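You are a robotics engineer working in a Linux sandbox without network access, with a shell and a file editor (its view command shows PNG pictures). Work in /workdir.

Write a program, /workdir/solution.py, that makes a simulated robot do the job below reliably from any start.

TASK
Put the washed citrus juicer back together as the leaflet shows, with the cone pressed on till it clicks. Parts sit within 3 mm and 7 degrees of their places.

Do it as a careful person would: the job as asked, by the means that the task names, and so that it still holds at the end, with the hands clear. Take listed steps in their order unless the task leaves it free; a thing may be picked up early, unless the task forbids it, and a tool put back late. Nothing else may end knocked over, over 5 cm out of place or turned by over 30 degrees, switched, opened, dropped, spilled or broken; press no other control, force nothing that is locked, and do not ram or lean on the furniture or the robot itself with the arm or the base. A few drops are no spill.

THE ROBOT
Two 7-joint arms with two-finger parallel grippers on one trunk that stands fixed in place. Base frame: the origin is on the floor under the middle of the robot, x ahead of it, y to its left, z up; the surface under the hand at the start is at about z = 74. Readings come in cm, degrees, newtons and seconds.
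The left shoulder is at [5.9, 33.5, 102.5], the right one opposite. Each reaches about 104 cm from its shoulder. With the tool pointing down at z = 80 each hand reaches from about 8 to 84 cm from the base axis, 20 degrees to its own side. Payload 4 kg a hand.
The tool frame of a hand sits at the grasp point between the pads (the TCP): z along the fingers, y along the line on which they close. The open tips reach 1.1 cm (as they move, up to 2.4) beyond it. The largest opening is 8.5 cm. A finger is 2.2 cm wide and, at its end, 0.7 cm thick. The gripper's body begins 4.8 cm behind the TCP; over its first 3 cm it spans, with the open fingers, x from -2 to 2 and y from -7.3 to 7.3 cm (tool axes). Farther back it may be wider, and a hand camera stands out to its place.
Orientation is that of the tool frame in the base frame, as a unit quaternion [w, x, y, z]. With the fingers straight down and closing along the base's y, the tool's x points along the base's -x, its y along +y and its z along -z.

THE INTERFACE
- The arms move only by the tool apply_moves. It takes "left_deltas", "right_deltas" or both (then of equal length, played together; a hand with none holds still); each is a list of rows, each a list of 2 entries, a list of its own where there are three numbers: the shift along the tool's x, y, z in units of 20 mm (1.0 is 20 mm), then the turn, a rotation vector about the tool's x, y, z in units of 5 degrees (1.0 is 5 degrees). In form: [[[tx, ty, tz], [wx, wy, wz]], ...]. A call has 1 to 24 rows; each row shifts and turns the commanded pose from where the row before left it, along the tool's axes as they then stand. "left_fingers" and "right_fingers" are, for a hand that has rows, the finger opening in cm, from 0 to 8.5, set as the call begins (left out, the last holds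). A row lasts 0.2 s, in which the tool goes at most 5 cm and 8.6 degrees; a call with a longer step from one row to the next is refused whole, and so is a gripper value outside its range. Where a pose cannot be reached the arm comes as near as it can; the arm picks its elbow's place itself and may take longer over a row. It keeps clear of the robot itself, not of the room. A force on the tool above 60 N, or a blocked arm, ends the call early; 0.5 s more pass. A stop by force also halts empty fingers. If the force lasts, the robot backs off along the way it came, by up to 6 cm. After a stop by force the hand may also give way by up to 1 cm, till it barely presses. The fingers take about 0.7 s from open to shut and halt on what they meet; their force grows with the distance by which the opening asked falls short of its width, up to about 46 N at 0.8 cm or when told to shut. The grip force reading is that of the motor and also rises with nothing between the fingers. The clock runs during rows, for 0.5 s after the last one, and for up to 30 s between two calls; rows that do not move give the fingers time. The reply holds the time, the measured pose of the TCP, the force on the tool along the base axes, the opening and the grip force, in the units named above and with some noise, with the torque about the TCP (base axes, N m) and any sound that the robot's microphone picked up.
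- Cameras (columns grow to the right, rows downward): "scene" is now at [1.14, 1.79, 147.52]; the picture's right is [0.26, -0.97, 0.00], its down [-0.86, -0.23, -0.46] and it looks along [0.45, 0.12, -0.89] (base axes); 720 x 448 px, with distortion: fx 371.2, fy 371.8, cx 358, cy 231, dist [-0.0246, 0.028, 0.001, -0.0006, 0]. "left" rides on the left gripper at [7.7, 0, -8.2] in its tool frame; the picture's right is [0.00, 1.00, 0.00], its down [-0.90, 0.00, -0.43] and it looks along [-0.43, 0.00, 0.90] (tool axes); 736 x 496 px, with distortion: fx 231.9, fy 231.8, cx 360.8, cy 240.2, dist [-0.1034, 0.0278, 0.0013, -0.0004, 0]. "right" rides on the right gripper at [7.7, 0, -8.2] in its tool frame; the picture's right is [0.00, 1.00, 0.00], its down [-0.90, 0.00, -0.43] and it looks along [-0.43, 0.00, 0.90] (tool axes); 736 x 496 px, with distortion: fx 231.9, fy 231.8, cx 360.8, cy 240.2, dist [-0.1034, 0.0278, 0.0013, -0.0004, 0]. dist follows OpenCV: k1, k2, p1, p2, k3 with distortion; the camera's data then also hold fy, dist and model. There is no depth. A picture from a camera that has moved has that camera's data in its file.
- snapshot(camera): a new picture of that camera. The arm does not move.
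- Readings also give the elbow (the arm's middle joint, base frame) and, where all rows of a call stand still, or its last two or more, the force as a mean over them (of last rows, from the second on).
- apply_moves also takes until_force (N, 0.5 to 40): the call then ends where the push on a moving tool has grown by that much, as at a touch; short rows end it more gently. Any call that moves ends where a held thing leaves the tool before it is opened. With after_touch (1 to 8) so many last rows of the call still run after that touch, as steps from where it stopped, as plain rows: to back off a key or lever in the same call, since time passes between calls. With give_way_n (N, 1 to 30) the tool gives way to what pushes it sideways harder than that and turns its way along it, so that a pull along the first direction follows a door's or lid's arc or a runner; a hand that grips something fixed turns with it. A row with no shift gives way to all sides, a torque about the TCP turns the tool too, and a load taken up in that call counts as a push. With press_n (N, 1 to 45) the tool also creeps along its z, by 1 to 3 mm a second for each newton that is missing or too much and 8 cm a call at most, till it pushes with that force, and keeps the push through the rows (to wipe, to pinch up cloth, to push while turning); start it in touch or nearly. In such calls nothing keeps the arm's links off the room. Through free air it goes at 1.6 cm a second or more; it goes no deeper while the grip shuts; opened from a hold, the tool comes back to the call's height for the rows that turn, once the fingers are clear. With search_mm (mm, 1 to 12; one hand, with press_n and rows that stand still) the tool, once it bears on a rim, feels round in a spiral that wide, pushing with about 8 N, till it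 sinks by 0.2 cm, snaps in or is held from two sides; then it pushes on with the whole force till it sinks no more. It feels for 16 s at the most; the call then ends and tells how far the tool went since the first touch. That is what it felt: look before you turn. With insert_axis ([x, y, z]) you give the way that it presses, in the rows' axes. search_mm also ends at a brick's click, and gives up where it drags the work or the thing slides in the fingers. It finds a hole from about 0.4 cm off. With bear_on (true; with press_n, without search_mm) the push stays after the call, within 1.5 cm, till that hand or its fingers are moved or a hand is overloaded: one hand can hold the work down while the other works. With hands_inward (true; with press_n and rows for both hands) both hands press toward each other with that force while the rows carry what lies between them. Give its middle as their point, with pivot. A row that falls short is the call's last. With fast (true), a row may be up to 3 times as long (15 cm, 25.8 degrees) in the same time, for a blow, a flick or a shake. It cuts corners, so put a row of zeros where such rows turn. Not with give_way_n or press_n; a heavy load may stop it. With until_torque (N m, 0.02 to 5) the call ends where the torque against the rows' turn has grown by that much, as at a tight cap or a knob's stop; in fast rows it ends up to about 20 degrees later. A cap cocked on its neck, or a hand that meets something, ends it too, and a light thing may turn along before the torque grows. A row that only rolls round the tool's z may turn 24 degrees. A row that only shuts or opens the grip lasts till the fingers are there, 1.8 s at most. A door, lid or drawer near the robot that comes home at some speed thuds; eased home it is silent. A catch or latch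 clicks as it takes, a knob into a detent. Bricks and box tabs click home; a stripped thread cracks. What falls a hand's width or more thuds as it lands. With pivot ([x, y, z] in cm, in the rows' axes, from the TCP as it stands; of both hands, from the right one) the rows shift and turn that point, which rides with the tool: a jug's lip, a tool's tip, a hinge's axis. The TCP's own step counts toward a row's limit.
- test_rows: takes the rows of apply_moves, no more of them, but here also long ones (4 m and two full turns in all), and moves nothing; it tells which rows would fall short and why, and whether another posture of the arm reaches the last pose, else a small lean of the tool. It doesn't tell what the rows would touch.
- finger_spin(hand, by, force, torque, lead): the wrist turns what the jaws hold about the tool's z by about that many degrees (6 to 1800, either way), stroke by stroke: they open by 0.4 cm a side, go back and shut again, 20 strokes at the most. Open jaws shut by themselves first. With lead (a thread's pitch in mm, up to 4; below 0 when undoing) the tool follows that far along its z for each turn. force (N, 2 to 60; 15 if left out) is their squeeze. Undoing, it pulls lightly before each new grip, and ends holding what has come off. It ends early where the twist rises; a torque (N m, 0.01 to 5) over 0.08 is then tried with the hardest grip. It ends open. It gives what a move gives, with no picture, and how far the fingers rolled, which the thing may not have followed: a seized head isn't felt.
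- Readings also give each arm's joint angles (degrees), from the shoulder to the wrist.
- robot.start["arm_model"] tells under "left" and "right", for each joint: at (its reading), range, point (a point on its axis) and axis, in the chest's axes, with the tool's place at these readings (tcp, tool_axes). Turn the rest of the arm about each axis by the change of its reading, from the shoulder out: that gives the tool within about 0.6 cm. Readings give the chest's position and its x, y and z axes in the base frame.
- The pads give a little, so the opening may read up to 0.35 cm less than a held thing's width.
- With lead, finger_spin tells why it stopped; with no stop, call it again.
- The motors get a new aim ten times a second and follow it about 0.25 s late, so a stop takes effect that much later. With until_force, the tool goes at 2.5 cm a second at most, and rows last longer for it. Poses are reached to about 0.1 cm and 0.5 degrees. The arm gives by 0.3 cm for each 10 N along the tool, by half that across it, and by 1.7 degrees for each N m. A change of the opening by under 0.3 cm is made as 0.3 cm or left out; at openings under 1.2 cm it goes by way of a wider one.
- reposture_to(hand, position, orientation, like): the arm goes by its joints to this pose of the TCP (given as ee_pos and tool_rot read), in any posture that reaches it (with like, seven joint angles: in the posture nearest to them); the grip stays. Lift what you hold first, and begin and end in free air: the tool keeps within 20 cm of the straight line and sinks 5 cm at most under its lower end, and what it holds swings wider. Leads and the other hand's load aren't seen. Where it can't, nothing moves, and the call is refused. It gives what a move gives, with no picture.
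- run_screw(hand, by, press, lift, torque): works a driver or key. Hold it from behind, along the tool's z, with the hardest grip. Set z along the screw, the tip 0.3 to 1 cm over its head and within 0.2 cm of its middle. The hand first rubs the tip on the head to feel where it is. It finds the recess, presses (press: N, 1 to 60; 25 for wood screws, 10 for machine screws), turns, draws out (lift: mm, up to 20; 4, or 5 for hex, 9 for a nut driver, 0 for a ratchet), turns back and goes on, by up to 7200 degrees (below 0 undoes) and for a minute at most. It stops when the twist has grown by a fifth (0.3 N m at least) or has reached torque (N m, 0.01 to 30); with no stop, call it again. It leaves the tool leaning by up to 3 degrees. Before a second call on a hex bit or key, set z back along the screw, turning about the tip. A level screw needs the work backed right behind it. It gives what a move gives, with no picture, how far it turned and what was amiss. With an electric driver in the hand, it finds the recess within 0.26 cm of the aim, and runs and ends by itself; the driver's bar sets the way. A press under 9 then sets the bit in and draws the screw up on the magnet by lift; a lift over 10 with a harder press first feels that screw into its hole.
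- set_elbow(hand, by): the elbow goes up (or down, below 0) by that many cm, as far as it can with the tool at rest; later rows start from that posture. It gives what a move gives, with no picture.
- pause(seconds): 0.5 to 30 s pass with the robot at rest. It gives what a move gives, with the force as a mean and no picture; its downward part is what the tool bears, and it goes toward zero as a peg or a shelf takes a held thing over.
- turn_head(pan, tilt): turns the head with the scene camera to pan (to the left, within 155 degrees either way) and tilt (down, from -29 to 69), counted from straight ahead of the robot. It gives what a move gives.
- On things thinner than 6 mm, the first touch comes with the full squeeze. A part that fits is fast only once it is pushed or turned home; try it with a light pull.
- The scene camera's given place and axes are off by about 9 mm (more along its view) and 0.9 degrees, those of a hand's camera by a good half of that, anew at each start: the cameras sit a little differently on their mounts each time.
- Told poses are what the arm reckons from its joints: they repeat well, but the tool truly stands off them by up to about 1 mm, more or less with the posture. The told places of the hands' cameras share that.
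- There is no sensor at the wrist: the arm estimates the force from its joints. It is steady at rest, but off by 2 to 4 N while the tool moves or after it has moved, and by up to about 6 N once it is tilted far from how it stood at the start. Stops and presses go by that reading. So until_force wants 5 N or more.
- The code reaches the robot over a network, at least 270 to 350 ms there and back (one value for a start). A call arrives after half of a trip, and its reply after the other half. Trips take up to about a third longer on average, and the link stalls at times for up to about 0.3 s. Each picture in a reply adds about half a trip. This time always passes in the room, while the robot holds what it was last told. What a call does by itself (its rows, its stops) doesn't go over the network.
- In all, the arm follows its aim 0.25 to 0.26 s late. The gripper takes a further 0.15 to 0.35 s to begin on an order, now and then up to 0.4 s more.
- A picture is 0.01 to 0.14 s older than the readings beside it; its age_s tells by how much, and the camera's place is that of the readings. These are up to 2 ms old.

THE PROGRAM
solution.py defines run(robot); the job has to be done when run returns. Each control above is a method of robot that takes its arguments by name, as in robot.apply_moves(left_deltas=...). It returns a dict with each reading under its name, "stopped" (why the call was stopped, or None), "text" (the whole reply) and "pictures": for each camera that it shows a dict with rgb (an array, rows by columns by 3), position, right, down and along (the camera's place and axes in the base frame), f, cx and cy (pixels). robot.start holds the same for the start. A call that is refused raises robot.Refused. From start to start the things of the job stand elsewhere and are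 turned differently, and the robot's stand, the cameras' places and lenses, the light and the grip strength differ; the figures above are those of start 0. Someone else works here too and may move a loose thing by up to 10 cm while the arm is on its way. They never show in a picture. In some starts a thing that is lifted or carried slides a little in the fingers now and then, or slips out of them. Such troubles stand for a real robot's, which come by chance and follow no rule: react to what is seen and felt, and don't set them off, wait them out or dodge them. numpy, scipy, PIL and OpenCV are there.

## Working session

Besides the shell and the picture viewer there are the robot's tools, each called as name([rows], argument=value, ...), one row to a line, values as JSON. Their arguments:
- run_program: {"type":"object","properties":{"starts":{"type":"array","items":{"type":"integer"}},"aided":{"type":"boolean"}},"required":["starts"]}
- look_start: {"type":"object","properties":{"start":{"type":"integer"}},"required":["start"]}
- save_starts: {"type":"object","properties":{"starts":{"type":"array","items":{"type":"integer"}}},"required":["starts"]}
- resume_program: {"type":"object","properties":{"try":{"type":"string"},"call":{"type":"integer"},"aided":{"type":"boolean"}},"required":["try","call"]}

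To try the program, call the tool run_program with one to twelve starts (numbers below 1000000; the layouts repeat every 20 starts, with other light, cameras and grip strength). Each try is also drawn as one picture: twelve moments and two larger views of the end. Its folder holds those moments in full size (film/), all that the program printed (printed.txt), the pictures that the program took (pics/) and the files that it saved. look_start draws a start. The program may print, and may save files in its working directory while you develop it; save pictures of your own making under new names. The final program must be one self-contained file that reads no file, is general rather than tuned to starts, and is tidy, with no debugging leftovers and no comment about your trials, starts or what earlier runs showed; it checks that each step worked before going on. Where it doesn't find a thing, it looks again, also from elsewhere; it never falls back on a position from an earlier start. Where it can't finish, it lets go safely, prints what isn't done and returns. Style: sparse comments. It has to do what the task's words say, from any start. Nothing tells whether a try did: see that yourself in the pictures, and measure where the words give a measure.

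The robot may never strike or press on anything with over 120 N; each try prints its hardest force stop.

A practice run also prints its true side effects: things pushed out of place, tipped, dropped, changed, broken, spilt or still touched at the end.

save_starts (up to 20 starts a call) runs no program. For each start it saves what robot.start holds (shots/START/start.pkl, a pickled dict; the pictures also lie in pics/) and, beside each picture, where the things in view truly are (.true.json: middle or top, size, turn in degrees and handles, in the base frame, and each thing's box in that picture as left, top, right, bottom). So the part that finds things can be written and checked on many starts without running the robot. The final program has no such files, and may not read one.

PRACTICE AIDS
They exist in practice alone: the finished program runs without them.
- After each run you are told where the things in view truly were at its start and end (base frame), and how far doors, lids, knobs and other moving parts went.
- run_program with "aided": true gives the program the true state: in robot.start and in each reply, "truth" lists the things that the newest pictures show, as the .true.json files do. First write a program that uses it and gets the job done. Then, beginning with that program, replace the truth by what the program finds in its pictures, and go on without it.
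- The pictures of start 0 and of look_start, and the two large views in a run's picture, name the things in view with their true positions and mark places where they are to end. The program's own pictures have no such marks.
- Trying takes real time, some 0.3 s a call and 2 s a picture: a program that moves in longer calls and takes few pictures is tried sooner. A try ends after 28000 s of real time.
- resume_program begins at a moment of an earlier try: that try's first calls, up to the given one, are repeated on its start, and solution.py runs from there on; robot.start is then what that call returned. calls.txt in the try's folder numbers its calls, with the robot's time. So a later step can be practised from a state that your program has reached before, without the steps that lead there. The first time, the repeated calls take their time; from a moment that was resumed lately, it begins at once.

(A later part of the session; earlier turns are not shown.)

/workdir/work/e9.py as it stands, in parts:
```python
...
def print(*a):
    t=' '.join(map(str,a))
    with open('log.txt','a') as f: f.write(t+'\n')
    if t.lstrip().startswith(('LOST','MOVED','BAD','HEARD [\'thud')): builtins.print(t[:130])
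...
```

run_program(starts=[200,201,202,203,204,205,206,207,208,209])

```text
start 200: the program ran to its end; ended at 317 s after 165 calls; force stops 0; side effects: none; picture: runs/047_start200/film.png
truly, at the start (base frame, cm): juicer motor base middle [46.3, 17.5, 77.9], turned -95.0 degrees; drive spindle middle [30.4, 25.8, 78.8], turned -85.0 degrees; juice jug middle [38.9, -18.1, 77.4], turned -88.0 degrees; pulp strainer middle [43.0, 37.1, 75.5], turned 1.0 degrees; dust cover middle [54.5, -0.4, 77.8], turned 89.0 degrees; reamer cone middle [45.4, 51.0, 76.6], turned 75.0 degrees; spindle holder middle [30.4, 25.8, 75.0], turned -85.0 degrees; leaflet middle [79.0, 18.2, 87.3], turned -90.0 degrees; ice pack middle [39.5, -36.5, 75.1], turned -90.0 degrees
truly, at the end (base frame, cm): juicer motor base middle [46.3, 17.5, 77.9], turned -95.0 degrees; drive spindle middle [46.3, 17.5, 84.6], turned -95.0 degrees; juice jug middle [46.4, 16.1, 83.6], turned -86.0 degrees; pulp strainer middle [46.4, 17.4, 87.5], turned -1.0 degrees; dust cover middle [46.4, 17.5, 91.2], turned 87.0 degrees; reamer cone middle [46.3, 17.5, 89.3], turned -13.0 degrees; dressing pot middle [40.5, -46.0, 76.0], turned -90.0 degrees; spindle holder middle [30.4, 25.8, 75.0], turned -85.0 degrees; short divider middle [52.3, -45.0, 77.4], turned -90.0 degrees; ice pack middle [39.5, -36.5, 75.1], turned -90.0 degrees; long divider middle [56.4, -45.0, 77.4], turned -90.0 degrees; peg rack middle [54.5, -45.0, 75.5], turned -90.0 degrees; lunch box middle [49.5, -65.5, 77.0], turned -90.0 degrees

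start 201: the program ran to its end; ended at 475 s after 229 calls; force stops 0; side effects: none; picture: runs/047_start201/film.png
truly, at the start (base frame, cm): juicer motor base middle [46.7, 21.8, 77.9], turned 7.0 degrees; drive spindle middle [28.4, 36.6, 78.8], turned -87.0 degrees; juice jug middle [30.4, -15.1, 77.4], turned -100.0 degrees; pulp strainer middle [47.2, 42.0, 75.5], turned 51.0 degrees; dust cover middle [47.5, -1.4, 77.8], turned 0.0 degrees; reamer cone middle [31.2, 49.1, 76.6], turned -153.0 degrees; leaflet middle [73.0, 12.5, 87.3], turned -87.0 degrees; spindle holder middle [28.4, 36.6, 75.0], turned -87.0 degrees; ice pack middle [34.5, -36.5, 75.1], turned -90.0 degrees; long divider middle [51.4, -45.0, 77.4], turned -90.0 degrees; short divider middle [47.3, -45.0, 77.4], turned -90.0 degrees; peg rack middle [49.5, -45.0, 75.5], turned -90.0 degrees; dressing pot middle [35.5, -46.0, 76.0], turned -90.0 degrees
truly, at the end (base frame, cm): juicer motor base middle [46.6, 21.8, 77.9], turned 7.0 degrees; drive spindle middle [46.6, 21.8, 84.6], turned 7.0 degrees; juice jug middle [46.6, 20.5, 83.6], turned -90.0 degrees; pulp strainer middle [46.6, 21.7, 87.5], turned 57.0 degrees; dust cover middle [46.7, 21.7, 91.2], turned 3.0 degrees; reamer cone middle [46.6, 21.8, 89.3], turned -179.0 degrees; dressing pot middle [35.5, -46.0, 76.0], turned -90.0 degrees; short divider middle [47.3, -45.0, 77.4], turned -90.0 degrees; long divider middle [51.4, -45.0, 77.4], turned -90.0 degrees; ice pack middle [34.5, -36.5, 75.1], turned -90.0 degrees; spindle holder middle [28.4, 36.6, 75.0], turned -87.0 degrees; peg rack middle [49.5, -45.0, 75.5], turned -90.0 degrees; lunch box middle [44.5, -65.5, 77.0], turned -90.0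 degrees

start 202: the program ran to its end; ended at 277 s after 145 calls; force stops 0; side effects: none; picture: runs/047_start202/film.png
truly, at the start (base frame, cm): juicer motor base middle [51.0, 19.6, 77.9], turned -79.0 degrees; drive spindle middle [26.2, 29.0, 78.8], turned -117.0 degrees; juice jug middle [32.8, -10.7, 77.4], turned 168.0 degrees; pulp strainer middle [57.9, 40.3, 75.5], turned 3.0 degrees; dust cover middle [52.6, -7.1, 77.8], turned -180.0 degrees; reamer cone middle [34.1, 43.1, 76.6], turned -108.0 degrees; spindle holder middle [26.2, 29.0, 75.0], turned -117.0 degrees; ice pack middle [34.5, -36.5, 75.1], turned -90.0 degrees; leaflet middle [72.6, 8.2, 87.3], turned -90.0 degrees; short divider middle [47.3, -45.0, 77.4], turned -90.0 degrees; long divider middle [51.4, -45.0, 77.4], turned -90.0 degrees
truly, at the end (base frame, cm): juicer motor base middle [51.0, 19.6, 77.9], turned -79.0 degrees; drive spindle middle [51.0, 19.5, 84.6], turned -140.0 degrees; juice jug middle [51.0, 18.2, 83.6], turned -93.0 degrees; pulp strainer middle [51.0, 19.6, 87.5], turned 2.0 degrees; dust cover middle [51.0, 19.6, 91.2], turned -177.0 degrees; reamer cone middle [51.0, 19.5, 89.3], turned -109.0 degrees; dressing pot middle [35.5, -46.0, 76.0], turned -90.0 degrees; short divider middle [47.3, -45.0, 77.4], turned -90.0 degrees; long divider middle [51.4, -45.0, 77.4], turned -90.0 degrees; ice pack middle [34.5, -36.5, 75.1], turned -90.0 degrees; spindle holder middle [26.2, 29.0, 75.0], turned -117.0 degrees; peg rack middle [49.5, -45.0, 75.5], turned -90.0 degrees; lunch box middle [44.5, -65.5, 77.0], turned -90.0 degrees

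start 203: the program ran to its end; ended at 308 s after 160 calls; force stops 0; side effects: none; picture: runs/047_start203/film.png
truly, at the start (base frame, cm): juicer motor base middle [55.2, 9.0, 77.9], turned 106.0 degrees; drive spindle middle [37.7, 22.7, 78.8], turned -101.0 degrees; juice jug middle [36.5, 5.9, 77.4], turned 91.0 degrees; pulp strainer middle [56.6, 34.4, 75.5], turned -62.0 degrees; dust cover middle [51.6, -14.8, 77.8], turned 72.0 degrees; reamer cone middle [38.7, 36.5, 76.6], turned 93.0 degrees; spindle holder middle [37.7, 22.7, 75.0], turned -101.0 degrees; leaflet middle [81.1, 4.7, 87.3], turned -95.0 degrees; ice pack middle [39.5, -46.5, 75.1], turned -90.0 degrees
truly, at the end (base frame, cm): juicer motor base middle [55.2, 9.0, 77.9], turned 106.0 degrees; juice jug middle [55.3, 7.6, 83.6], turned -88.0 degrees; pulp strainer middle [55.3, 9.0, 87.5], turned -64.0 degrees; dust cover middle [55.3, 9.0, 91.2], turned 72.0 degrees; reamer cone middle [55.2, 9.0, 89.3], turned 89.0 degrees; ice pack middle [39.5, -46.5, 75.1], turned -90.0 degrees; spindle holder middle [37.7, 22.7, 75.0], turned -101.0 degrees; dressing pot middle [40.5, -56.0, 76.0], turned -90.0 degrees; short divider middle [52.3, -55.0, 77.4], turned -90.0 degrees; long divider middle [56.4, -55.0, 77.4], turned -90.0 degrees; peg rack middle [54.5, -55.0, 75.5], turned -90.0 degrees
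truly, parts that move: right pantry door turns from 0 (shut) to 108 (open) degrees: 0 at the start, 0 to 0 on the way, 0 at the end

start 204: the program ran to its end; ended at 286 s after 144 calls; force stops 0; side effects: none; picture: runs/047_start204/film.png
truly, at the start (base frame, cm): juicer motor base middle [35.5, 10.9, 77.9], turned -76.0 degrees; drive spindle middle [29.3, 29.4, 78.8], turned -87.0 degrees; juice jug middle [34.0, -9.0, 77.4], turned 90.0 degrees; pulp strainer middle [51.1, 30.9, 75.5], turned -28.0 degrees; dust cover middle [53.7, -13.1, 77.8], turned 95.0 degrees; reamer cone middle [27.9, 46.2, 76.6], turned 39.0 degrees; ice pack middle [34.5, -41.5, 75.1], turned -90.0 degrees; leaflet middle [73.7, 13.8, 87.3], turned -89.0 degrees; long divider middle [51.4, -50.0, 77.4], turned -90.0 degrees; spindle holder middle [29.3, 29.4, 75.0], turned -87.0 degrees; short divider middle [47.3, -50.0, 77.4], turned -90.0 degrees; peg rack middle [49.5, -50.0, 75.5], turned -90.0 degrees; dressing pot middle [35.5, -51.0, 76.0], turned -90.0 degrees
truly, at the end (base frame, cm): juicer motor base middle [29.5, 9.0, 77.9], turned -76.0 degrees; juice jug middle [29.5, 7.6, 83.6], turned -90.0 degrees; pulp strainer middle [29.5, 9.1, 87.5], turned 12.0 degrees; dust cover middle [29.5, 9.1, 91.2], turned 95.0 degrees; reamer cone middle [29.5, 9.0, 89.3], turned 39.0 degrees; dressing pot middle [35.5, -51.0, 76.0], turned -90.0 degrees; short divider middle [47.3, -50.0, 77.4], turned -90.0 degrees; ice pack middle [34.5, -41.5, 75.1], turned -90.0 degrees; spindle holder middle [29.3, 29.4, 75.0], turned -87.0 degrees; long divider middle [51.4, -50.0, 77.4], turned -90.0 degrees; peg rack middle [49.5, -50.0, 75.5],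 turned -90.0 degrees; lunch box middle [44.5, -70.5, 77.0], turned -90.0 degrees

start 205: the program ran to its end; ended at 269 s after 141 calls; force stops 0; side effects: none; picture: runs/047_start205/film.png
truly, at the start (base frame, cm): juicer motor base middle [44.6, 8.4, 77.9], turned 151.0 degrees; drive spindle middle [42.0, 23.9, 78.8], turned -126.0 degrees; juice jug middle [36.5, -12.5, 77.4], turned 3.0 degrees; pulp strainer middle [56.5, 30.3, 75.5], turned -103.0 degrees; dust cover middle [58.4, -12.3, 77.8], turned -89.0 degrees; reamer cone middle [29.6, 31.8, 76.6], turned -80.0 degrees; spindle holder middle [42.0, 23.9, 75.0], turned -126.0 degrees; ice pack middle [39.5, -46.5, 75.1], turned -90.0 degrees; short divider middle [52.3, -55.0, 77.4], turned -90.0 degrees; long divider middle [56.4, -55.0, 77.4], turned -90.0 degrees; peg rack middle [54.5, -55.0, 75.5], turned -90.0 degrees; dressing pot middle [40.5, -56.0, 76.0], turned -90.0 degrees; leaflet middle [77.5, 13.9, 87.3], turned -90.0 degrees
truly, at the end (base frame, cm): juicer motor base middle [44.6, 8.4, 77.9], turned 151.0 degrees; juice jug middle [44.7, 7.0, 83.6], turned -90.0 degrees; pulp strainer middle [44.6, 8.3, 87.5], turned -102.0 degrees; dust cover middle [44.6, 8.4, 91.2], turned -89.0 degrees; reamer cone middle [44.6, 8.4, 89.3], turned -80.0 degrees; ice pack middle [39.5, -46.5, 75.1], turned -90.0 degrees; spindle holder middle [41.9, 23.9, 75.0], turned -126.0 degrees; dressing pot middle [40.5, -56.0, 76.0], turned -90.0 degrees; short divider middle [52.3, -55.0, 77.4], turned -90.0 degrees; long divider middle [56.4, -55.0, 77.4], turned -90.0 degrees; peg rack middle [54.5, -55.0, 75.5], turned -90.0 degrees

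start 206: the program ran to its end; ended at 278 s after 145 calls; force stops 0; side effects: none; picture: runs/047_start206/film.png
truly, at the start (base frame, cm): juicer motor base middle [49.3, 11.4, 77.9], turned -180.0 degrees; drive spindle middle [28.4, 17.5, 78.8], turned -76.0 degrees; juice jug middle [28.3, -17.7, 77.4], turned -87.0 degrees; pulp strainer middle [44.1, 32.3, 75.5], turned 160.0 degrees; dust cover middle [47.1, -12.6, 77.8], turned 26.0 degrees; reamer cone middle [26.8, 32.7, 76.6], turned 57.0 degrees; leaflet middle [71.6, -2.7, 87.3], turned -89.0 degrees; ice pack middle [34.5, -46.5, 75.1], turned -90.0 degrees; spindle holder middle [28.4, 17.5, 75.0], turned -76.0 degrees; short divider middle [47.3, -55.0, 77.4], turned -90.0 degrees; long divider middle [51.4, -55.0, 77.4], turned -90.0 degrees; peg rack middle [49.5, -55.0, 75.5], turned -90.0 degrees; dressing pot middle [35.5, -56.0, 76.0], turned -90.0 degrees
truly, at the end (base frame, cm): juicer motor base middle [49.3, 11.4, 77.9], turned -180.0 degrees; drive spindle middle [49.3, 11.4, 84.6], turned -121.0 degrees; juice jug middle [49.3, 10.1, 83.6], turned -89.0 degrees; pulp strainer middle [49.2, 11.4, 87.5], turned 161.0 degrees; dust cover middle [49.3, 11.4, 91.2], turned 26.0 degrees; reamer cone middle [49.3, 11.4, 89.3], turned 46.0 degrees; ice pack middle [34.5, -46.5, 75.1], turned -90.0 degrees; dressing pot middle [35.5, -56.0, 76.0], turned -90.0 degrees; short divider middle [47.3, -55.0, 77.4], turned -90.0 degrees; long divider middle [51.4, -55.0, 77.4], turned -90.0 degrees; spindle holder middle [28.4, 17.5, 75.0], turned -76.0 degrees; peg rack middle [49.5, -55.0, 75.5], turned -90.0 degrees; lunch box middle [44.5, -75.5, 77.0],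 turned -90.0 degrees

start 207: the program ran to its end; ended at 343 s after 177 calls; force stops 0; side effects: none; picture: runs/047_start207/film.png
truly, at the start (base frame, cm): juicer motor base middle [47.2, 14.6, 77.9], turned 9.0 degrees; drive spindle middle [27.3, 16.1, 78.8], turned -63.0 degrees; juice jug middle [32.4, -14.2, 77.4], turned 104.0 degrees; pulp strainer middle [43.0, 38.7, 75.5], turned 9.0 degrees; dust cover middle [55.4, -8.0, 77.8], turned -92.0 degrees; reamer cone middle [26.4, 43.2, 76.6], turned 124.0 degrees; leaflet middle [74.6, 21.9, 87.3], turned -89.0 degrees; spindle holder middle [27.3, 16.1, 75.0], turned -63.0 degrees; ice pack middle [34.5, -41.5, 75.1], turned -90.0 degrees
truly, at the end (base frame, cm): juicer motor base middle [47.2, 14.6, 77.9], turned 9.0 degrees; drive spindle middle [47.2, 14.6, 84.6], turned -49.0 degrees; juice jug middle [47.2, 13.2, 83.6], turned -90.0 degrees; pulp strainer middle [47.2, 14.6, 87.5], turned 11.0 degrees; dust cover middle [47.2, 14.6, 91.2], turned -93.0 degrees; reamer cone middle [47.2, 14.6, 89.3], turned 123.0 degrees; dressing pot middle [35.5, -51.0, 76.0], turned -90.0 degrees; short divider middle [47.3, -50.0, 77.4], turned -90.0 degrees; ice pack middle [34.5, -41.5, 75.1], turned -90.0 degrees; long divider middle [51.4, -50.0, 77.4], turned -90.0 degrees; peg rack middle [49.5, -50.0, 75.5], turned -90.0 degrees; spindle holder middle [27.4, 16.1, 75.0], turned -63.0 degrees; lunch box middle [44.5, -70.5, 77.0], turned -90.0 degrees

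start 208: the program ran to its end; ended at 274 s after 144 calls; force stops 0; side effects: none; picture: runs/047_start208/film.png
truly, at the start (base frame, cm): juicer motor base middle [47.7, 16.9, 77.9], turned -90.0 degrees; drive spindle middle [35.7, 28.2, 78.8], turned -95.0 degrees; juice jug middle [34.2, -7.6, 77.4], turned -80.0 degrees; pulp strainer middle [42.6, 43.3, 75.5], turned -36.0 degrees; dust cover middle [54.4, -15.6, 77.8], turned -160.0 degrees; reamer cone middle [28.8, 13.9, 76.6], turned -38.0 degrees; leaflet middle [67.9, 21.1, 87.3], turned -87.0 degrees; spindle holder middle [35.7, 28.2, 75.0], turned -95.0 degrees; ice pack middle [34.5, -36.5, 75.1], turned -90.0 degrees; short divider middle [47.3, -45.0, 77.4], turned -90.0 degrees; long divider middle [51.4, -45.0, 77.4], turned -90.0 degrees; dressing pot middle [35.5, -46.0, 76.0], turned -90.0 degrees; peg rack middle [49.5, -45.0, 75.5], turned -90.0 degrees
truly, at the end (base frame, cm): juicer motor base middle [49.3, 24.4, 77.9], turned -91.0 degrees; drive spindle middle [49.3, 24.4, 84.6], turned -92.0 degrees; juice jug middle [49.4, 23.1, 83.6], turned -87.0 degrees; pulp strainer middle [49.2, 24.4, 87.5], turned -33.0 degrees; dust cover middle [49.2, 24.5, 91.2], turned -137.0 degrees; reamer cone middle [49.3, 24.4, 89.3], turned -36.0 degrees; dressing pot middle [35.5, -46.0, 76.0], turned -90.0 degrees; short divider middle [47.3, -45.0, 77.4], turned -90.0 degrees; spindle holder middle [35.7, 28.2, 75.0], turned -95.0 degrees; long divider middle [51.4, -45.0, 77.4], turned -90.0 degrees; ice pack middle [34.5, -36.5, 75.1], turned -90.0 degrees; peg rack middle [49.5, -45.0, 75.5], turned -90.0 degrees; lunch box middle [44.5, -65.5, 77.0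], turned -90.0 degrees; leaflet middle [67.9, 21.1, 87.3], turned -87.0 degrees

start 209: the program ran to its end; ended at 283 s after 141 calls; force stops 0; side effects: none; picture: runs/047_start209/film.png
truly, at the start (base frame, cm): juicer motor base middle [44.9, 12.5, 77.9], turned -89.0 degrees; drive spindle middle [35.0, 25.0, 78.8], turned -81.0 degrees; juice jug middle [30.9, -7.0, 77.4], turned 86.0 degrees; pulp strainer middle [31.9, 40.1, 75.5], turned 84.0 degrees; dust cover middle [47.7, -6.4, 77.8], turned -81.0 degrees; reamer cone middle [27.9, 14.8, 76.6], turned 156.0 degrees; spindle holder middle [35.0, 25.0, 75.0], turned -81.0 degrees; leaflet middle [72.8, 9.1, 87.3], turned -76.0 degrees; ice pack middle [34.5, -41.5, 75.1], turned -90.0 degrees; long divider middle [51.4, -50.0, 77.4], turned -90.0 degrees; short divider middle [47.3, -50.0, 77.4], turned -90.0 degrees; peg rack middle [49.5, -50.0, 75.5], turned -90.0 degrees
truly, at the end (base frame, cm): juicer motor base middle [44.9, 12.5, 77.9], turned -89.0 degrees; drive spindle middle [45.0, 12.5, 84.6], turned -89.0 degrees; juice jug middle [44.9, 11.2, 83.6], turned -90.0 degrees; pulp strainer middle [44.9, 12.5, 87.5], turned 85.0 degrees; dust cover middle [44.9, 12.6, 91.2], turned -81.0 degrees; reamer cone middle [45.0, 12.6, 89.3], turned 155.0 degrees; dressing pot middle [35.5, -51.0, 76.0], turned -90.0 degrees; short divider middle [47.3, -50.0, 77.4], turned -90.0 degrees; spindle holder middle [35.0, 25.0, 75.0], turned -81.0 degrees; ice pack middle [34.5, -41.5, 75.1], turned -90.0 degrees; long divider middle [51.4, -50.0, 77.4], turned -90.0 degrees; peg rack middle [49.5, -50.0, 75.5], turned -90.0 degrees; lunch box middle [44.5,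 -70.5, 77.0], turned -90.0 degrees
```

```bash
cd /workdir; for d in runs/047_*; do echo "$d pauses=$(grep -c ' pause' $d/calls.txt) printed=$(wc -c < $d/printed.txt)"; done
```

```text
runs/047_start200 pauses=2 printed=0
runs/047_start201 pauses=3 printed=0
runs/047_start202 pauses=0 printed=0
runs/047_start203 pauses=0 printed=0
runs/047_start204 pauses=0 printed=0
runs/047_start205 pauses=0 printed=0
runs/047_start206 pauses=0 printed=0
runs/047_start207 pauses=3 printed=0
runs/047_start208 pauses=0 printed=0
runs/047_start209 pauses=0 printed=0
```

View /workdir/runs/047_start201/film.png

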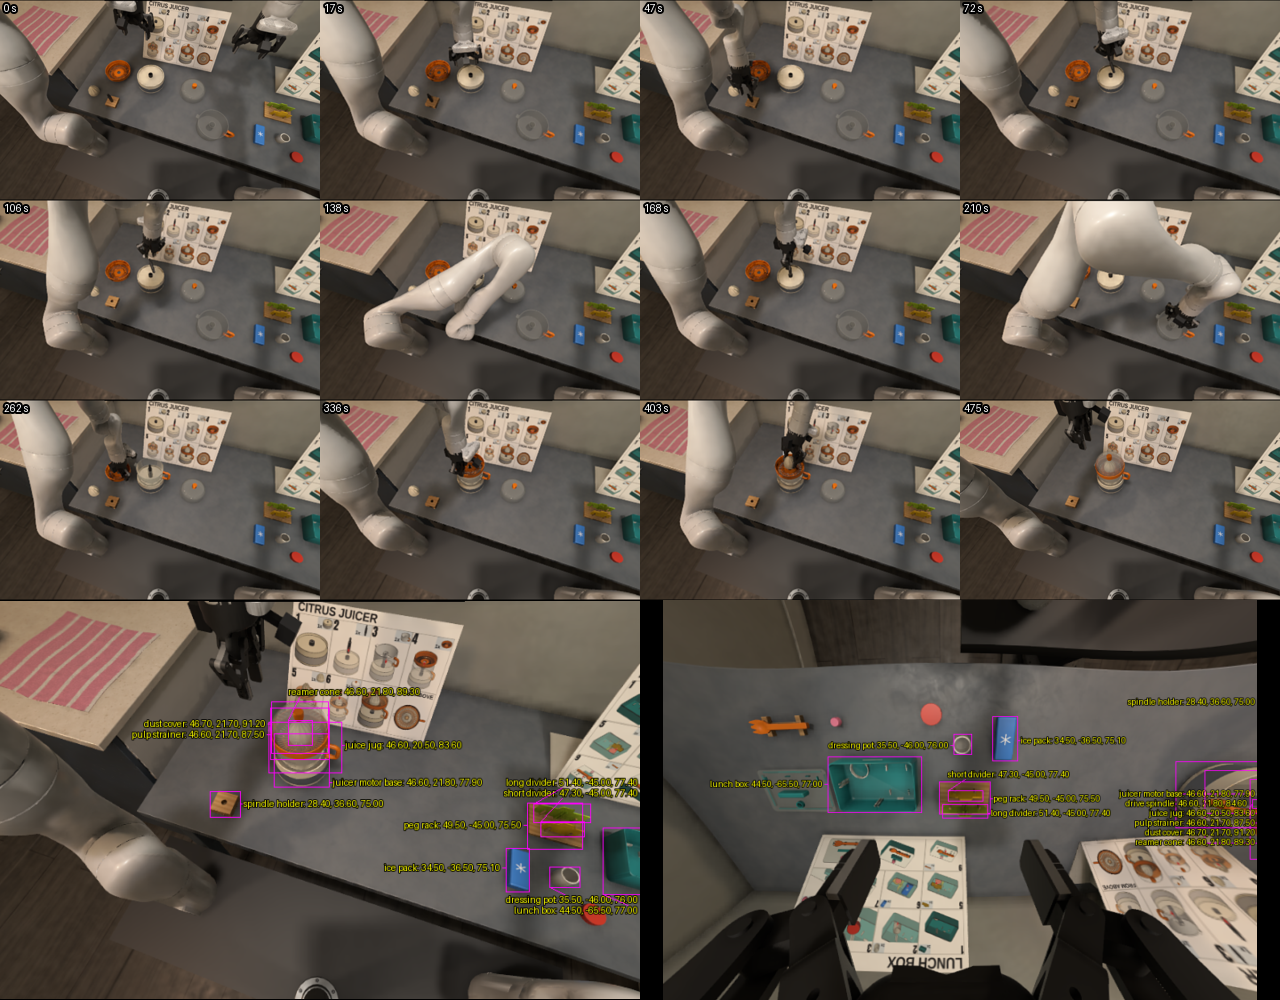

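run_program(starts=[210,211,212,213,214,215,216,217,218,219])

```text
start 210: the program ran to its end; ended at 268 s after 141 calls; force stops 0; side effects: none; picture: runs/048_start210/film.png
truly, at the start (base frame, cm): juicer motor base middle [52.0, 20.0, 77.9], turned -113.0 degrees; drive spindle middle [37.0, 24.3, 78.8], turned -58.0 degrees; juice jug middle [36.8, -2.6, 77.4], turned -111.0 degrees; pulp strainer middle [54.5, 39.3, 75.5], turned 173.0 degrees; dust cover middle [57.9, -10.1, 77.8], turned -90.0 degrees; reamer cone middle [31.7, 34.8, 76.6], turned 51.0 degrees; spindle holder middle [37.0, 24.3, 75.0], turned -58.0 degrees; ice pack middle [39.5, -41.5, 75.1], turned -90.0 degrees; short divider middle [52.3, -50.0, 77.4], turned -90.0 degrees; long divider middle [56.4, -50.0, 77.4], turned -90.0 degrees; leaflet middle [79.0, 13.3, 87.3], turned -98.0 degrees; peg rack middle [54.5, -50.0, 75.5], turned -90.0 degrees; dressing pot middle [40.5, -51.0, 76.0], turned -90.0 degrees
truly, at the end (base frame, cm): juicer motor base middle [52.0, 20.0, 77.9], turned -113.0 degrees; drive spindle middle [52.0, 20.0, 84.6], turned -53.0 degrees; juice jug middle [52.0, 18.7, 83.6], turned -90.0 degrees; pulp strainer middle [52.0, 20.0, 87.5], turned 174.0 degrees; dust cover middle [51.9, 20.1, 91.2], turned -69.0 degrees; reamer cone middle [52.0, 20.0, 89.3], turned 51.0 degrees; dressing pot middle [40.5, -51.0, 76.0], turned -90.0 degrees; spindle holder middle [37.0, 24.3, 75.0], turned -58.0 degrees; ice pack middle [39.5, -41.5, 75.1], turned -90.0 degrees; short divider middle [52.3, -50.0, 77.4], turned -90.0 degrees; long divider middle [56.4, -50.0, 77.4], turned -90.0 degrees; peg rack middle [54.5, -50.0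, 75.5], turned -90.0 degrees; lunch box middle [49.5, -70.5, 77.0], turned -90.0 degrees

start 211: the program ran to its end; ended at 572 s after 271 calls; force stops 0; side effects: none; picture: runs/048_start211/film.png
truly, at the start (base frame, cm): juicer motor base middle [54.8, 5.7, 77.9], turned -85.0 degrees; drive spindle middle [36.5, 25.4, 78.8], turned -112.0 degrees; juice jug middle [39.4, -15.9, 77.4], turned -128.0 degrees; pulp strainer middle [55.7, 32.4, 75.5], turned -82.0 degrees; dust cover middle [34.6, 9.7, 77.8], turned -180.0 degrees; reamer cone middle [42.0, 38.4, 76.6], turned 70.0 degrees; spindle holder middle [36.5, 25.4, 75.0], turned -112.0 degrees; leaflet middle [80.1, -0.6, 87.3], turned -85.0 degrees; ice pack middle [39.5, -46.5, 75.1], turned -90.0 degrees; short divider middle [52.3, -55.0, 77.4], turned -90.0 degrees; long divider middle [56.4, -55.0, 77.4], turned -90.0 degrees
truly, at the end (base frame, cm): juicer motor base middle [54.8, 5.7, 77.9], turned -85.0 degrees; juice jug middle [54.8, 4.4, 83.6], turned -90.0 degrees; pulp strainer middle [54.8, 5.7, 87.5], turned -81.0 degrees; dust cover middle [54.8, 5.7, 91.2], turned -180.0 degrees; reamer cone middle [54.7, 5.7, 89.3], turned -10.0 degrees; spindle holder middle [36.5, 25.4, 75.0], turned -112.0 degrees; ice pack middle [39.5, -46.5, 75.1], turned -90.0 degrees; dressing pot middle [40.5, -56.0, 76.0], turned -90.0 degrees; short divider middle [52.3, -55.0, 77.4], turned -90.0 degrees; long divider middle [56.4, -55.0, 77.4], turned -90.0 degrees; peg rack middle [54.5, -55.0, 75.5], turned -90.0 degrees

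start 212: the program ran to its end; ended at 298 s after 152 calls; force stops 0; side effects: none; picture: runs/048_start212/film.png
truly, at the start (base frame, cm): juicer motor base middle [51.4, 13.9, 77.9], turned -113.0 degrees; drive spindle middle [42.2, 38.5, 78.8], turned -72.0 degrees; juice jug middle [36.2, -8.0, 77.4], turned 178.0 degrees; pulp strainer middle [62.2, 45.9, 75.5], turned -84.0 degrees; dust cover middle [57.1, -10.0, 77.8], turned -89.0 degrees; reamer cone middle [46.4, 48.8, 76.6], turned 35.0 degrees; spindle holder middle [42.2, 38.5, 75.0], turned -72.0 degrees; ice pack middle [39.5, -36.5, 75.1], turned -90.0 degrees; leaflet middle [80.3, 13.8, 87.3], turned -92.0 degrees
truly, at the end (base frame, cm): juicer motor base middle [51.4, 13.9, 77.9], turned -113.0 degrees; drive spindle middle [51.4, 13.8, 84.6], turned -110.0 degrees; juice jug middle [51.4, 12.5, 83.6], turned -90.0 degrees; pulp strainer middle [51.4, 13.8, 87.5], turned -82.0 degrees; dust cover middle [51.3, 13.9, 91.2], turned -77.0 degrees; reamer cone middle [51.4, 13.8, 89.3], turned 35.0 degrees; dressing pot middle [40.5, -46.0, 76.0], turned -90.0 degrees; short divider middle [52.3, -45.0, 77.4], turned -90.0 degrees; ice pack middle [39.5, -36.5, 75.1], turned -90.0 degrees; spindle holder middle [42.1, 38.5, 75.0], turned -72.0 degrees; long divider middle [56.4, -45.0, 77.4], turned -90.0 degrees; peg rack middle [54.5, -45.0, 75.5], turned -90.0 degrees; lunch box middle [49.5, -65.5, 77.0], turned -90.0 degrees

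start 213: the program ran to its end; ended at 285 s after 152 calls; force stops 0; side effects: none; picture: runs/048_start213/film.png
truly, at the start (base frame, cm): juicer motor base middle [36.3, 10.4, 77.9], turned -90.0 degrees; drive spindle middle [29.9, 24.5, 78.8], turned -88.0 degrees; juice jug middle [29.4, -9.9, 77.4], turned -95.0 degrees; pulp strainer middle [50.3, 32.1, 75.5], turned 100.0 degrees; dust cover middle [56.0, -6.4, 77.8], turned -83.0 degrees; reamer cone middle [29.8, 38.7, 76.6], turned 76.0 degrees; leaflet middle [69.9, 24.5, 87.3], turned -89.0 degrees; spindle holder middle [29.9, 24.5, 75.0], turned -88.0 degrees; ice pack middle [34.5, -41.5, 75.1], turned -90.0 degrees
truly, at the end (base frame, cm): juicer motor base middle [36.3, 10.4, 77.9], turned -90.0 degrees; juice jug middle [36.3, 9.1, 83.6], turned -90.0 degrees; pulp strainer middle [36.3, 10.4, 87.5], turned 100.0 degrees; dust cover middle [36.4, 10.4, 91.2], turned -83.0 degrees; reamer cone middle [36.3, 10.4, 89.3], turned 76.0 degrees; dressing pot middle [35.5, -51.0, 76.0], turned -90.0 degrees; short divider middle [47.3, -50.0, 77.4], turned -90.0 degrees; ice pack middle [34.5, -41.5, 75.1], turned -90.0 degrees; spindle holder middle [29.9, 24.5, 75.0], turned -88.0 degrees; long divider middle [51.4, -50.0, 77.4], turned -90.0 degrees; peg rack middle [49.5, -50.0, 75.5], turned -90.0 degrees; leaflet middle [69.9, 24.5, 87.3], turned -89.0 degrees; lunch box middle [44.5, -70.5, 77.0], turned -90.0 degrees

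start 214: the program ran to its end; ended at 272 s after 141 calls; force stops 0; side effects: none; picture: runs/048_start214/film.png
truly, at the start (base frame, cm): juicer motor base middle [43.9, 2.9, 77.9], turned 180.0 degrees; drive spindle middle [30.5, 21.5, 78.8], turned -63.0 degrees; juice jug middle [32.6, -17.3, 77.4], turned -83.0 degrees; pulp strainer middle [45.1, 26.8, 75.5], turned 6.0 degrees; dust cover middle [50.6, -20.9, 77.8], turned -90.0 degrees; reamer cone middle [31.8, 9.1, 76.6], turned -5.0 degrees; spindle holder middle [30.5, 21.5, 75.0], turned -63.0 degrees; leaflet middle [72.7, 7.7, 87.3], turned -83.0 degrees; ice pack middle [34.5, -51.5, 75.1], turned -90.0 degrees; short divider middle [47.3, -60.0, 77.4], turned -90.0 degrees; long divider middle [51.4, -60.0, 77.4], turned -90.0 degrees
truly, at the end (base frame, cm): juicer motor base middle [43.9, 2.9, 77.9], turned 180.0 degrees; juice jug middle [43.8, 1.5, 83.6], turned -90.0 degrees; pulp strainer middle [43.8, 2.8, 87.5], turned 8.0 degrees; dust cover middle [43.9, 2.9, 91.2], turned -80.0 degrees; reamer cone middle [43.9, 2.9, 89.3], turned -5.0 degrees; ice pack middle [34.5, -51.5, 75.1], turned -90.0 degrees; spindle holder middle [30.5, 21.5, 75.0], turned -63.0 degrees; dressing pot middle [35.5, -61.0, 76.0], turned -90.0 degrees; short divider middle [47.3, -60.0, 77.4], turned -90.0 degrees; long divider middle [51.4, -60.0, 77.4], turned -90.0 degrees; peg rack middle [49.5, -60.0, 75.5], turned -90.0 degrees

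start 215: the program ran to its end; ended at 327 s after 165 calls; force stops 0; side effects: none; picture: runs/048_start215/film.png
truly, at the start (base frame, cm): juicer motor base middle [49.9, 17.3, 77.9], turned 5.0 degrees; drive spindle middle [32.0, 28.9, 78.8], turned -73.0 degrees; juice jug middle [35.1, -4.4, 77.4], turned -82.0 degrees; pulp strainer middle [47.3, 48.3, 75.5], turned -123.0 degrees; dust cover middle [54.7, -12.4, 77.8], turned 8.0 degrees; reamer cone middle [56.0, 33.8, 76.6], turned -180.0 degrees; spindle holder middle [32.0, 28.9, 75.0], turned -73.0 degrees; leaflet middle [77.4, 13.9, 87.3], turned -85.0 degrees; ice pack middle [39.5, -36.5, 75.1], turned -90.0 degrees
truly, at the end (base frame, cm): juicer motor base middle [49.9, 17.3, 77.9], turned 5.0 degrees; drive spindle middle [49.9, 17.3, 84.6], turned -111.0 degrees; juice jug middle [49.9, 16.0, 83.6], turned -90.0 degrees; pulp strainer middle [49.9, 17.3, 87.5], turned -122.0 degrees; dust cover middle [50.0, 17.3, 91.2], turned 5.0 degrees; reamer cone middle [49.9, 17.3, 89.3], turned 160.0 degrees; dressing pot middle [40.5, -46.0, 76.0], turned -90.0 degrees; spindle holder middle [32.0, 28.9, 75.0], turned -73.0 degrees; short divider middle [52.3, -45.0, 77.4], turned -90.0 degrees; ice pack middle [39.5, -36.5, 75.1], turned -90.0 degrees; long divider middle [56.4, -45.0, 77.4], turned -90.0 degrees; peg rack middle [54.5, -45.0, 75.5], turned -90.0 degrees; lunch box middle [49.5, -65.5, 77.0], turned -90.0 degrees

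start 216: the program ran to its end; ended at 320 s after 161 calls; force stops 0; side effects: none; picture: runs/048_start216/film.png
truly, at the start (base frame, cm): juicer motor base middle [44.6, 14.6, 77.9], turned -83.0 degrees; drive spindle middle [29.9, 30.4, 78.8], turned -116.0 degrees; juice jug middle [31.4, -5.9, 77.4], turned 6.0 degrees; pulp strainer middle [49.5, 38.7, 75.5], turned 136.0 degrees; dust cover middle [50.7, -4.0, 77.8], turned -95.0 degrees; reamer cone middle [27.2, 43.0, 76.6], turned -38.0 degrees; leaflet middle [70.8, 13.1, 87.3], turned -91.0 degrees; spindle holder middle [29.9, 30.4, 75.0], turned -116.0 degrees; ice pack middle [34.5, -36.5, 75.1], turned -90.0 degrees; long divider middle [51.4, -45.0, 77.4], turned -90.0 degrees; short divider middle [47.3, -45.0, 77.4], turned -90.0 degrees; peg rack middle [49.5, -45.0, 75.5], turned -90.0 degrees
truly, at the end (base frame, cm): juicer motor base middle [44.6, 14.6, 77.9], turned -83.0 degrees; drive spindle middle [44.6, 14.6, 84.6], turned -139.0 degrees; juice jug middle [44.9, 13.3, 83.6], turned -80.0 degrees; pulp strainer middle [44.6, 14.7, 87.5], turned 158.0 degrees; dust cover middle [44.6, 14.7, 91.2], turned -95.0 degrees; reamer cone middle [44.6, 14.6, 89.3], turned -40.0 degrees; dressing pot middle [35.5, -46.0, 76.0], turned -90.0 degrees; short divider middle [47.3, -45.0, 77.4], turned -90.0 degrees; spindle holder middle [29.9, 30.4, 75.0], turned -116.0 degrees; long divider middle [51.4, -45.0, 77.4], turned -90.0 degrees; ice pack middle [34.5, -36.5, 75.1], turned -90.0 degrees; peg rack middle [49.5, -45.0, 75.5], turned -90.0 degrees; lunch box middle [44.5, -65.5, 77.0], turned -90.0 degrees; leaflet middle [70.8, 13.1, 87.3], turned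 -91.0 degrees

start 217: the program ran to its end; ended at 298 s after 153 calls; force stops 0; side effects: none; picture: runs/048_start217/film.png
truly, at the start (base frame, cm): juicer motor base middle [47.2, 19.2, 77.9], turned -156.0 degrees; drive spindle middle [30.9, 33.7, 78.8], turned -101.0 degrees; juice jug middle [32.6, -6.2, 77.4], turned -106.0 degrees; pulp strainer middle [46.8, 40.1, 75.5], turned -119.0 degrees; dust cover middle [50.7, -5.5, 77.8], turned 81.0 degrees; reamer cone middle [28.5, 17.2, 76.6], turned -143.0 degrees; spindle holder middle [30.9, 33.7, 75.0], turned -101.0 degrees; leaflet middle [73.7, 9.2, 87.3], turned -96.0 degrees; ice pack middle [34.5, -36.5, 75.1], turned -90.0 degrees; short divider middle [47.3, -45.0, 77.4], turned -90.0 degrees
truly, at the end (base frame, cm): juicer motor base middle [47.2, 19.2, 77.9], turned -156.0 degrees; drive spindle middle [47.2, 19.2, 84.6], turned -96.0 degrees; juice jug middle [47.2, 17.9, 83.6], turned -88.0 degrees; pulp strainer middle [47.2, 19.2, 87.5], turned -120.0 degrees; dust cover middle [47.3, 19.1, 91.2], turned 81.0 degrees; reamer cone middle [47.2, 19.2, 89.3], turned -143.0 degrees; dressing pot middle [35.5, -46.0, 76.0], turned -90.0 degrees; short divider middle [47.3, -45.0, 77.4], turned -90.0 degrees; spindle holder middle [30.9, 33.7, 75.0], turned -101.0 degrees; long divider middle [51.4, -45.0, 77.4], turned -90.0 degrees; ice pack middle [34.5, -36.5, 75.1], turned -90.0 degrees; peg rack middle [49.5, -45.0, 75.5], turned -90.0 degrees; lunch box middle [44.5, -65.5, 77.0], turned -90.0 degrees

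start 218: the program ran to its end; ended at 302 s after 154 calls; force stops 0; side effects: none; picture: runs/048_start218/film.png
truly, at the start (base frame, cm): juicer motor base middle [54.8, 14.5, 77.9], turned -85.0 degrees; drive spindle middle [35.1, 30.7, 78.8], turned -87.0 degrees; juice jug middle [38.9, -6.1, 77.4], turned -89.0 degrees; pulp strainer middle [57.7, 33.5, 75.5], turned -12.0 degrees; dust cover middle [60.2, -16.7, 77.8], turned -3.0 degrees; reamer cone middle [37.6, 51.5, 76.6], turned 163.0 degrees; ice pack middle [44.5, -36.5, 75.1], turned -90.0 degrees; spindle holder middle [35.1, 30.7, 75.0], turned -87.0 degrees; short divider middle [57.3, -45.0, 77.4], turned -90.0 degrees; long divider middle [61.4, -45.0, 77.4], turned -90.0 degrees; dressing pot middle [45.5, -46.0, 76.0], turned -90.0 degrees; peg rack middle [59.5, -45.0, 75.5], turned -90.0 degrees
truly, at the end (base frame, cm): juicer motor base middle [54.8, 14.4, 77.9], turned -85.0 degrees; drive spindle middle [54.8, 14.4, 84.6], turned -85.0 degrees; juice jug middle [54.8, 13.2, 83.6], turned -89.0 degrees; pulp strainer middle [54.8, 14.4, 87.5], turned -13.0 degrees; dust cover middle [54.7, 14.4, 91.2], turned 8.0 degrees; reamer cone middle [54.8, 14.4, 89.3], turned 163.0 degrees; spindle holder middle [35.0, 30.7, 75.0], turned -87.0 degrees; dressing pot middle [45.5, -46.0, 76.0], turned -90.0 degrees; ice pack middle [44.5, -36.5, 75.1], turned -90.0 degrees; short divider middle [57.3, -45.0, 77.4], turned -90.0 degrees; long divider middle [61.4, -45.0, 77.4], turned -90.0 degrees; peg rack middle [59.5, -45.0, 75.5], turned -90.0 degrees; lunch box middle [54.5, -65.5, 77.0], turned -90.0 degrees

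start 219: the program ran to its end; ended at 281 s after 149 calls; force stops 0; side effects: none; picture: runs/048_start219/film.png
truly, at the start (base frame, cm): juicer motor base middle [45.2, 9.1, 77.9], turned 87.0 degrees; drive spindle middle [30.6, 19.7, 78.8], turned -60.0 degrees; juice jug middle [28.4, -3.5, 77.4], turned -88.0 degrees; pulp strainer middle [54.6, 43.9, 75.5], turned 178.0 degrees; dust cover middle [45.8, -9.7, 77.8], turned -22.0 degrees; reamer cone middle [41.8, 30.1, 76.6], turned -37.0 degrees; spindle holder middle [30.6, 19.7, 75.0], turned -60.0 degrees; leaflet middle [75.2, 10.2, 87.3], turned -92.0 degrees; ice pack middle [34.5, -41.5, 75.1], turned -90.0 degrees
truly, at the end (base frame, cm): juicer motor base middle [52.7, 3.2, 77.9], turned 89.0 degrees; juice jug middle [53.1, 1.8, 83.6], turned -75.0 degrees; pulp strainer middle [52.8, 3.2, 87.5], turned 179.0 degrees; dust cover middle [52.8, 3.1, 91.2], turned -22.0 degrees; reamer cone middle [52.7, 3.2, 89.3], turned -38.0 degrees; dressing pot middle [35.5, -51.0, 76.0], turned -90.0 degrees; short divider middle [47.3, -50.0, 77.4], turned -90.0 degrees; ice pack middle [34.5, -41.5, 75.1], turned -90.0 degrees; spindle holder middle [30.6, 19.7, 75.0], turned -60.0 degrees; long divider middle [51.4, -50.0, 77.4], turned -90.0 degrees; peg rack middle [49.5, -50.0, 75.5], turned -90.0 degrees; lunch box middle [44.5, -70.5, 77.0], turned -90.0 degrees
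```

```bash
cd /workdir; for d in runs/048_*; do echo "$d pauses=$(grep -c ' pause' $d/calls.txt) printed=$(wc -c < $d/printed.txt)"; done; ls runs/048_start216/pics | head -80 | tr '\n' ' '; ls shots | head -30 | tr '\n' ' '; ls shots/0 shots/0/pics; cat shots/0/pics/*scene*.true.json | head -80
```

```text
runs/048_start210 pauses=0 printed=0
runs/048_start211 pauses=3 printed=0
runs/048_start212 pauses=0 printed=0
runs/048_start213 pauses=0 printed=0
runs/048_start214 pauses=0 printed=0
runs/048_start215 pauses=2 printed=0
runs/048_start216 pauses=0 printed=0
runs/048_start217 pauses=0 printed=0
runs/048_start218 pauses=1 printed=0
runs/048_start219 pauses=0 printed=0
000_left.json 000_left.png 000_right.json 000_right.png 000_scene.json 000_scene.png 005_scene.json 005_scene.png 007_left.json 007_left.png 010_left.json 010_left.png 013_left.json 013_left.png 015_left.json 015_left.png 018_left.json 018_left.png 022_left.json 022_left.png 026_left.json 026_left.png 031_left.json 031_left.png 044_left.json 044_left.png 046_left.json 046_left.png 050_left.json 050_left.png 054_left.json 054_left.png 060_left.json 060_left.png 075_left.json 075_left.png 078_left.json 078_left.png 082_left.json 082_left.png 086_left.json 086_left.png 091_left.json 091_left.png 103_left.json 103_left.png 107_left.json 107_left.png 110_left.json 110_left.png 113_left.json 113_left.png 117_left.json 117_left.png 122_left.json 122_left.png 131_left.json 131_left.png 143_left.json 143_left.png 147_left.json 147_left.png 150_left.json 150_left.png 153_left.json 153_left.png 157_left.json 157_left.png 160_left.json 160_left.png 164_left.json 164_left.png 178_left.json 178_left.png 189_left.json 189_left.png 192_left.json 192_left.png 0 1 10 11 12 13 14 15 16 17 18 19 2 3 4 5 6 7 8 9 shots/0:
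pics
start.pkl

shots/0/pics:
000_left.json
000_left.png
000_left.true.json
000_right.json
000_right.png
000_right.true.json
000_scene.json
000_scene.png
000_scene.true.json
{"time_s": 0.0, "things": [{"name": "juicer motor base", "centre": [46.3, 17.5, 77.9], "size": [14.4, 14.4, 7.8], "yaw": -95.0, "tilt": 0, "foot_top_z": [74.0, 81.8], "box": [311, 151, 375, 219]}, {"name": "drive spindle", "centre": [30.4, 25.8, 78.8], "size": [1.7, 1.7, 8.8], "yaw": -85.0, "tilt": 0, "foot_top_z": [74.4, 83.2], "box": [278, 223, 290, 243]}, {"name": "juice jug", "centre": [38.9, -18.1, 77.4], "size": [18.9, 13.5, 6.8], "yaw": -88.0, "tilt": 0, "foot_top_z": [74.0, 80.8], "box": [456, 212, 545, 283]}, {"name": "pulp strainer", "centre": [43.0, 37.1, 75.5], "size": [13.9, 13.9, 3.0], "yaw": 1.0, "tilt": 0, "foot_top_z": [74.0, 77.0], "box": [227, 156, 289, 210]}, {"name": "dust cover", "centre": [54.5, -0.4, 77.8], "size": [13.0, 13.0, 7.7], "yaw": 89.0, "tilt": 0, "foot_top_z": [74.0, 81.7], "box": [397, 149, 455, 205]}, {"name": "reamer cone", "centre": [45.4, 51.1, 76.6], "size": [5.4, 5.4, 5.2], "yaw": 75.0, "tilt": 0, "foot_top_z": [74.0, 79.2], "box": [198, 152, 223, 177]}, {"name": "spindle holder", "centre": [30.4, 25.8, 75.0], "size": [5.6, 5.6, 2.0], "yaw": -85.0, "tilt": 0, "foot_top_z": [74.0, 76.0], "box": [270, 227, 303, 258]}, {"name": "leaflet", "centre": [79.0, 18.2, 87.3], "size": [42.0, 19.3, 26.5], "yaw": -90.0, "tilt": 0, "foot_top_z": [74.0, 100.5], "box": [289, 0, 479, 137]}, {"name": "ice pack", "centre": [39.5, -36.5, 75.1], "size": [4.2, 9.4, 2.2], "yaw": -90.0, "tilt": 0, "foot_top_z": [74.0, 76.2], "box": [570, 249, 595, 296]}, {"name": "short divider", "centre": [52.3, -45.0, 77.4], "size": [7.9, 0.3, 4.8], "yaw": -90.0, "tilt": 0, "foot_top_z": [75.0, 79.8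], "box": [603, 216, 651, 233]}, {"name": "dressing pot", "centre": [40.5, -46.0, 76.0], "size": [3.8, 3.8, 4.0], "yaw": -90.0, "tilt": 0, "foot_top_z": [74.0, 78.0], "box": [617, 265, 649, 289]}, {"name": "long divider", "centre": [56.4, -45.0, 77.4], "size": [11.1, 0.9, 4.8], "yaw": -90.0, "tilt": 0, "foot_top_z": [75.0, 79.8], "box": [595, 198, 656, 218]}, {"name": "peg rack", "centre": [54.5, -45.0, 75.5], "size": [12.4, 9.0, 3.0], "yaw": -90.0, "tilt": 0, "foot_top_z": [74.0, 77.0], "box": [589, 199, 651, 246]}]}
```

View /workdir/start0/pics/000_scene.png

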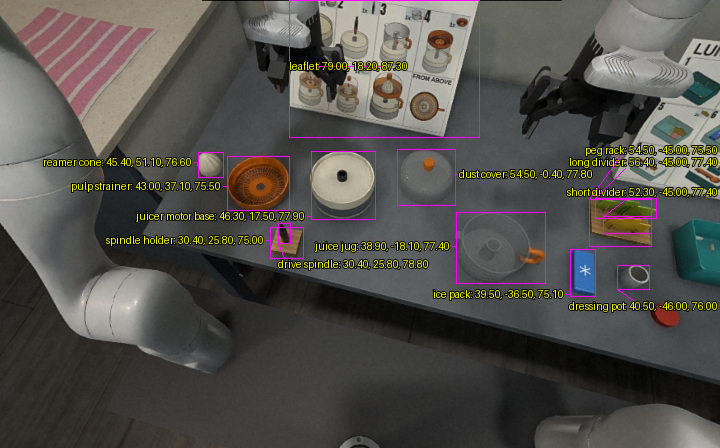

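View /workdir/runs/048_start216/film.png

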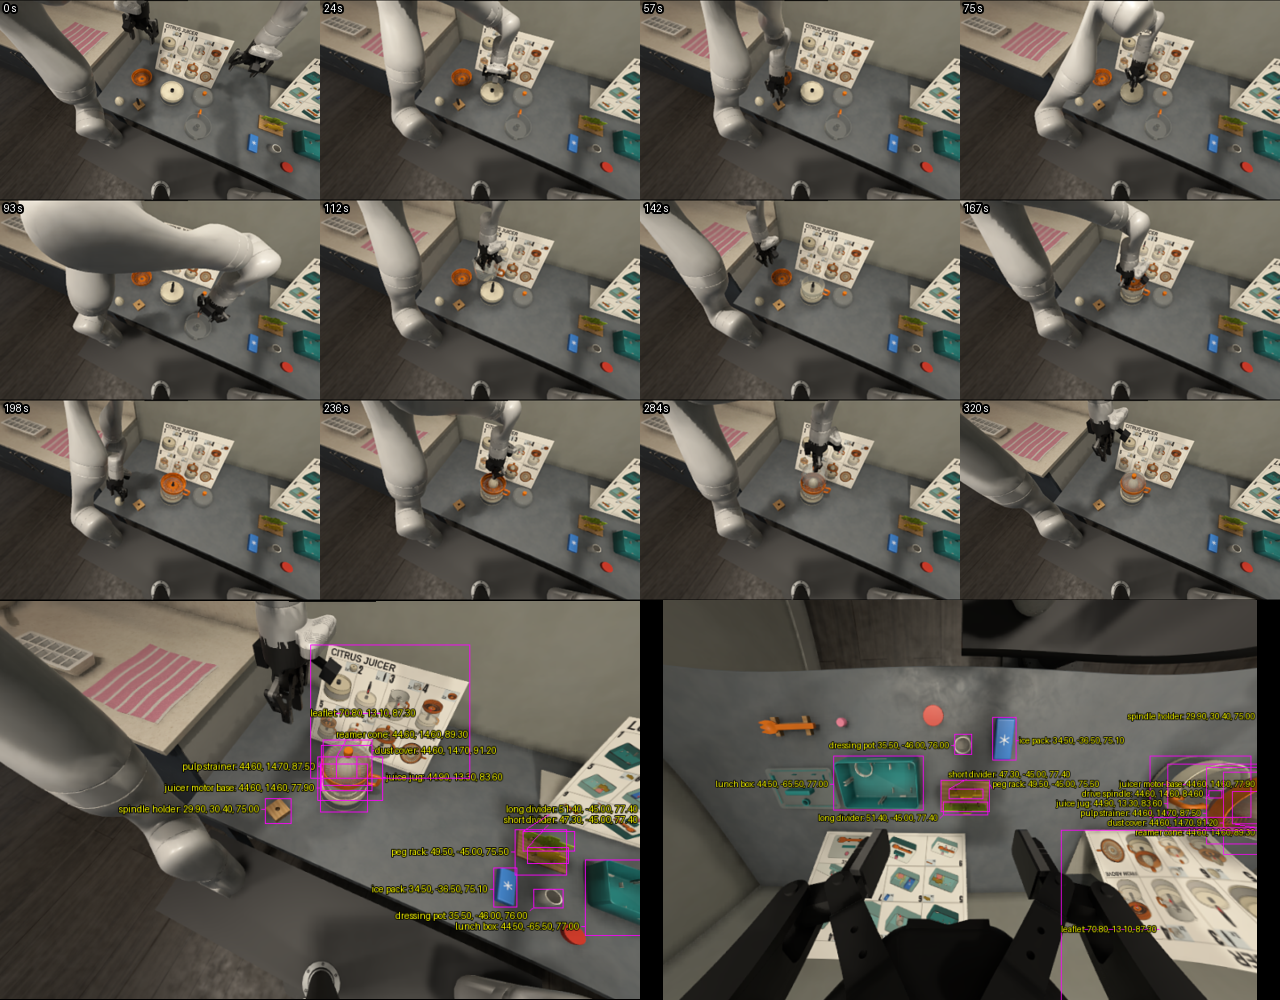

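```bash
cd /workdir; python - <<'EOF'
from PIL import Image
d='runs/048_start216/pics/'
ims=[Image.open(d+f'{n:03d}_left.png') for n in (7,10,13,15,60,78)]
W,H=736,496
m=Image.new('RGB',(2*W,3*H))
for i,im in enumerate(ims): m.paste(im,((i%2)*W,(i//2)*H))
m.save('work/m0.png')
im=Image.open('runs/047_start201/pics/005_scene.png'); print(im.size)
im.crop((300,0,520,160)).resize((1320,960),Image.LANCZOS).save('work/m1.png')
EOF
```

```text
Traceback (most recent call last):
  File "<stdin>", line 8, in <module>
FileNotFoundError: [Errno 2] No such file or directory: 'runs/047_start201/pics/005_scene.png'
```

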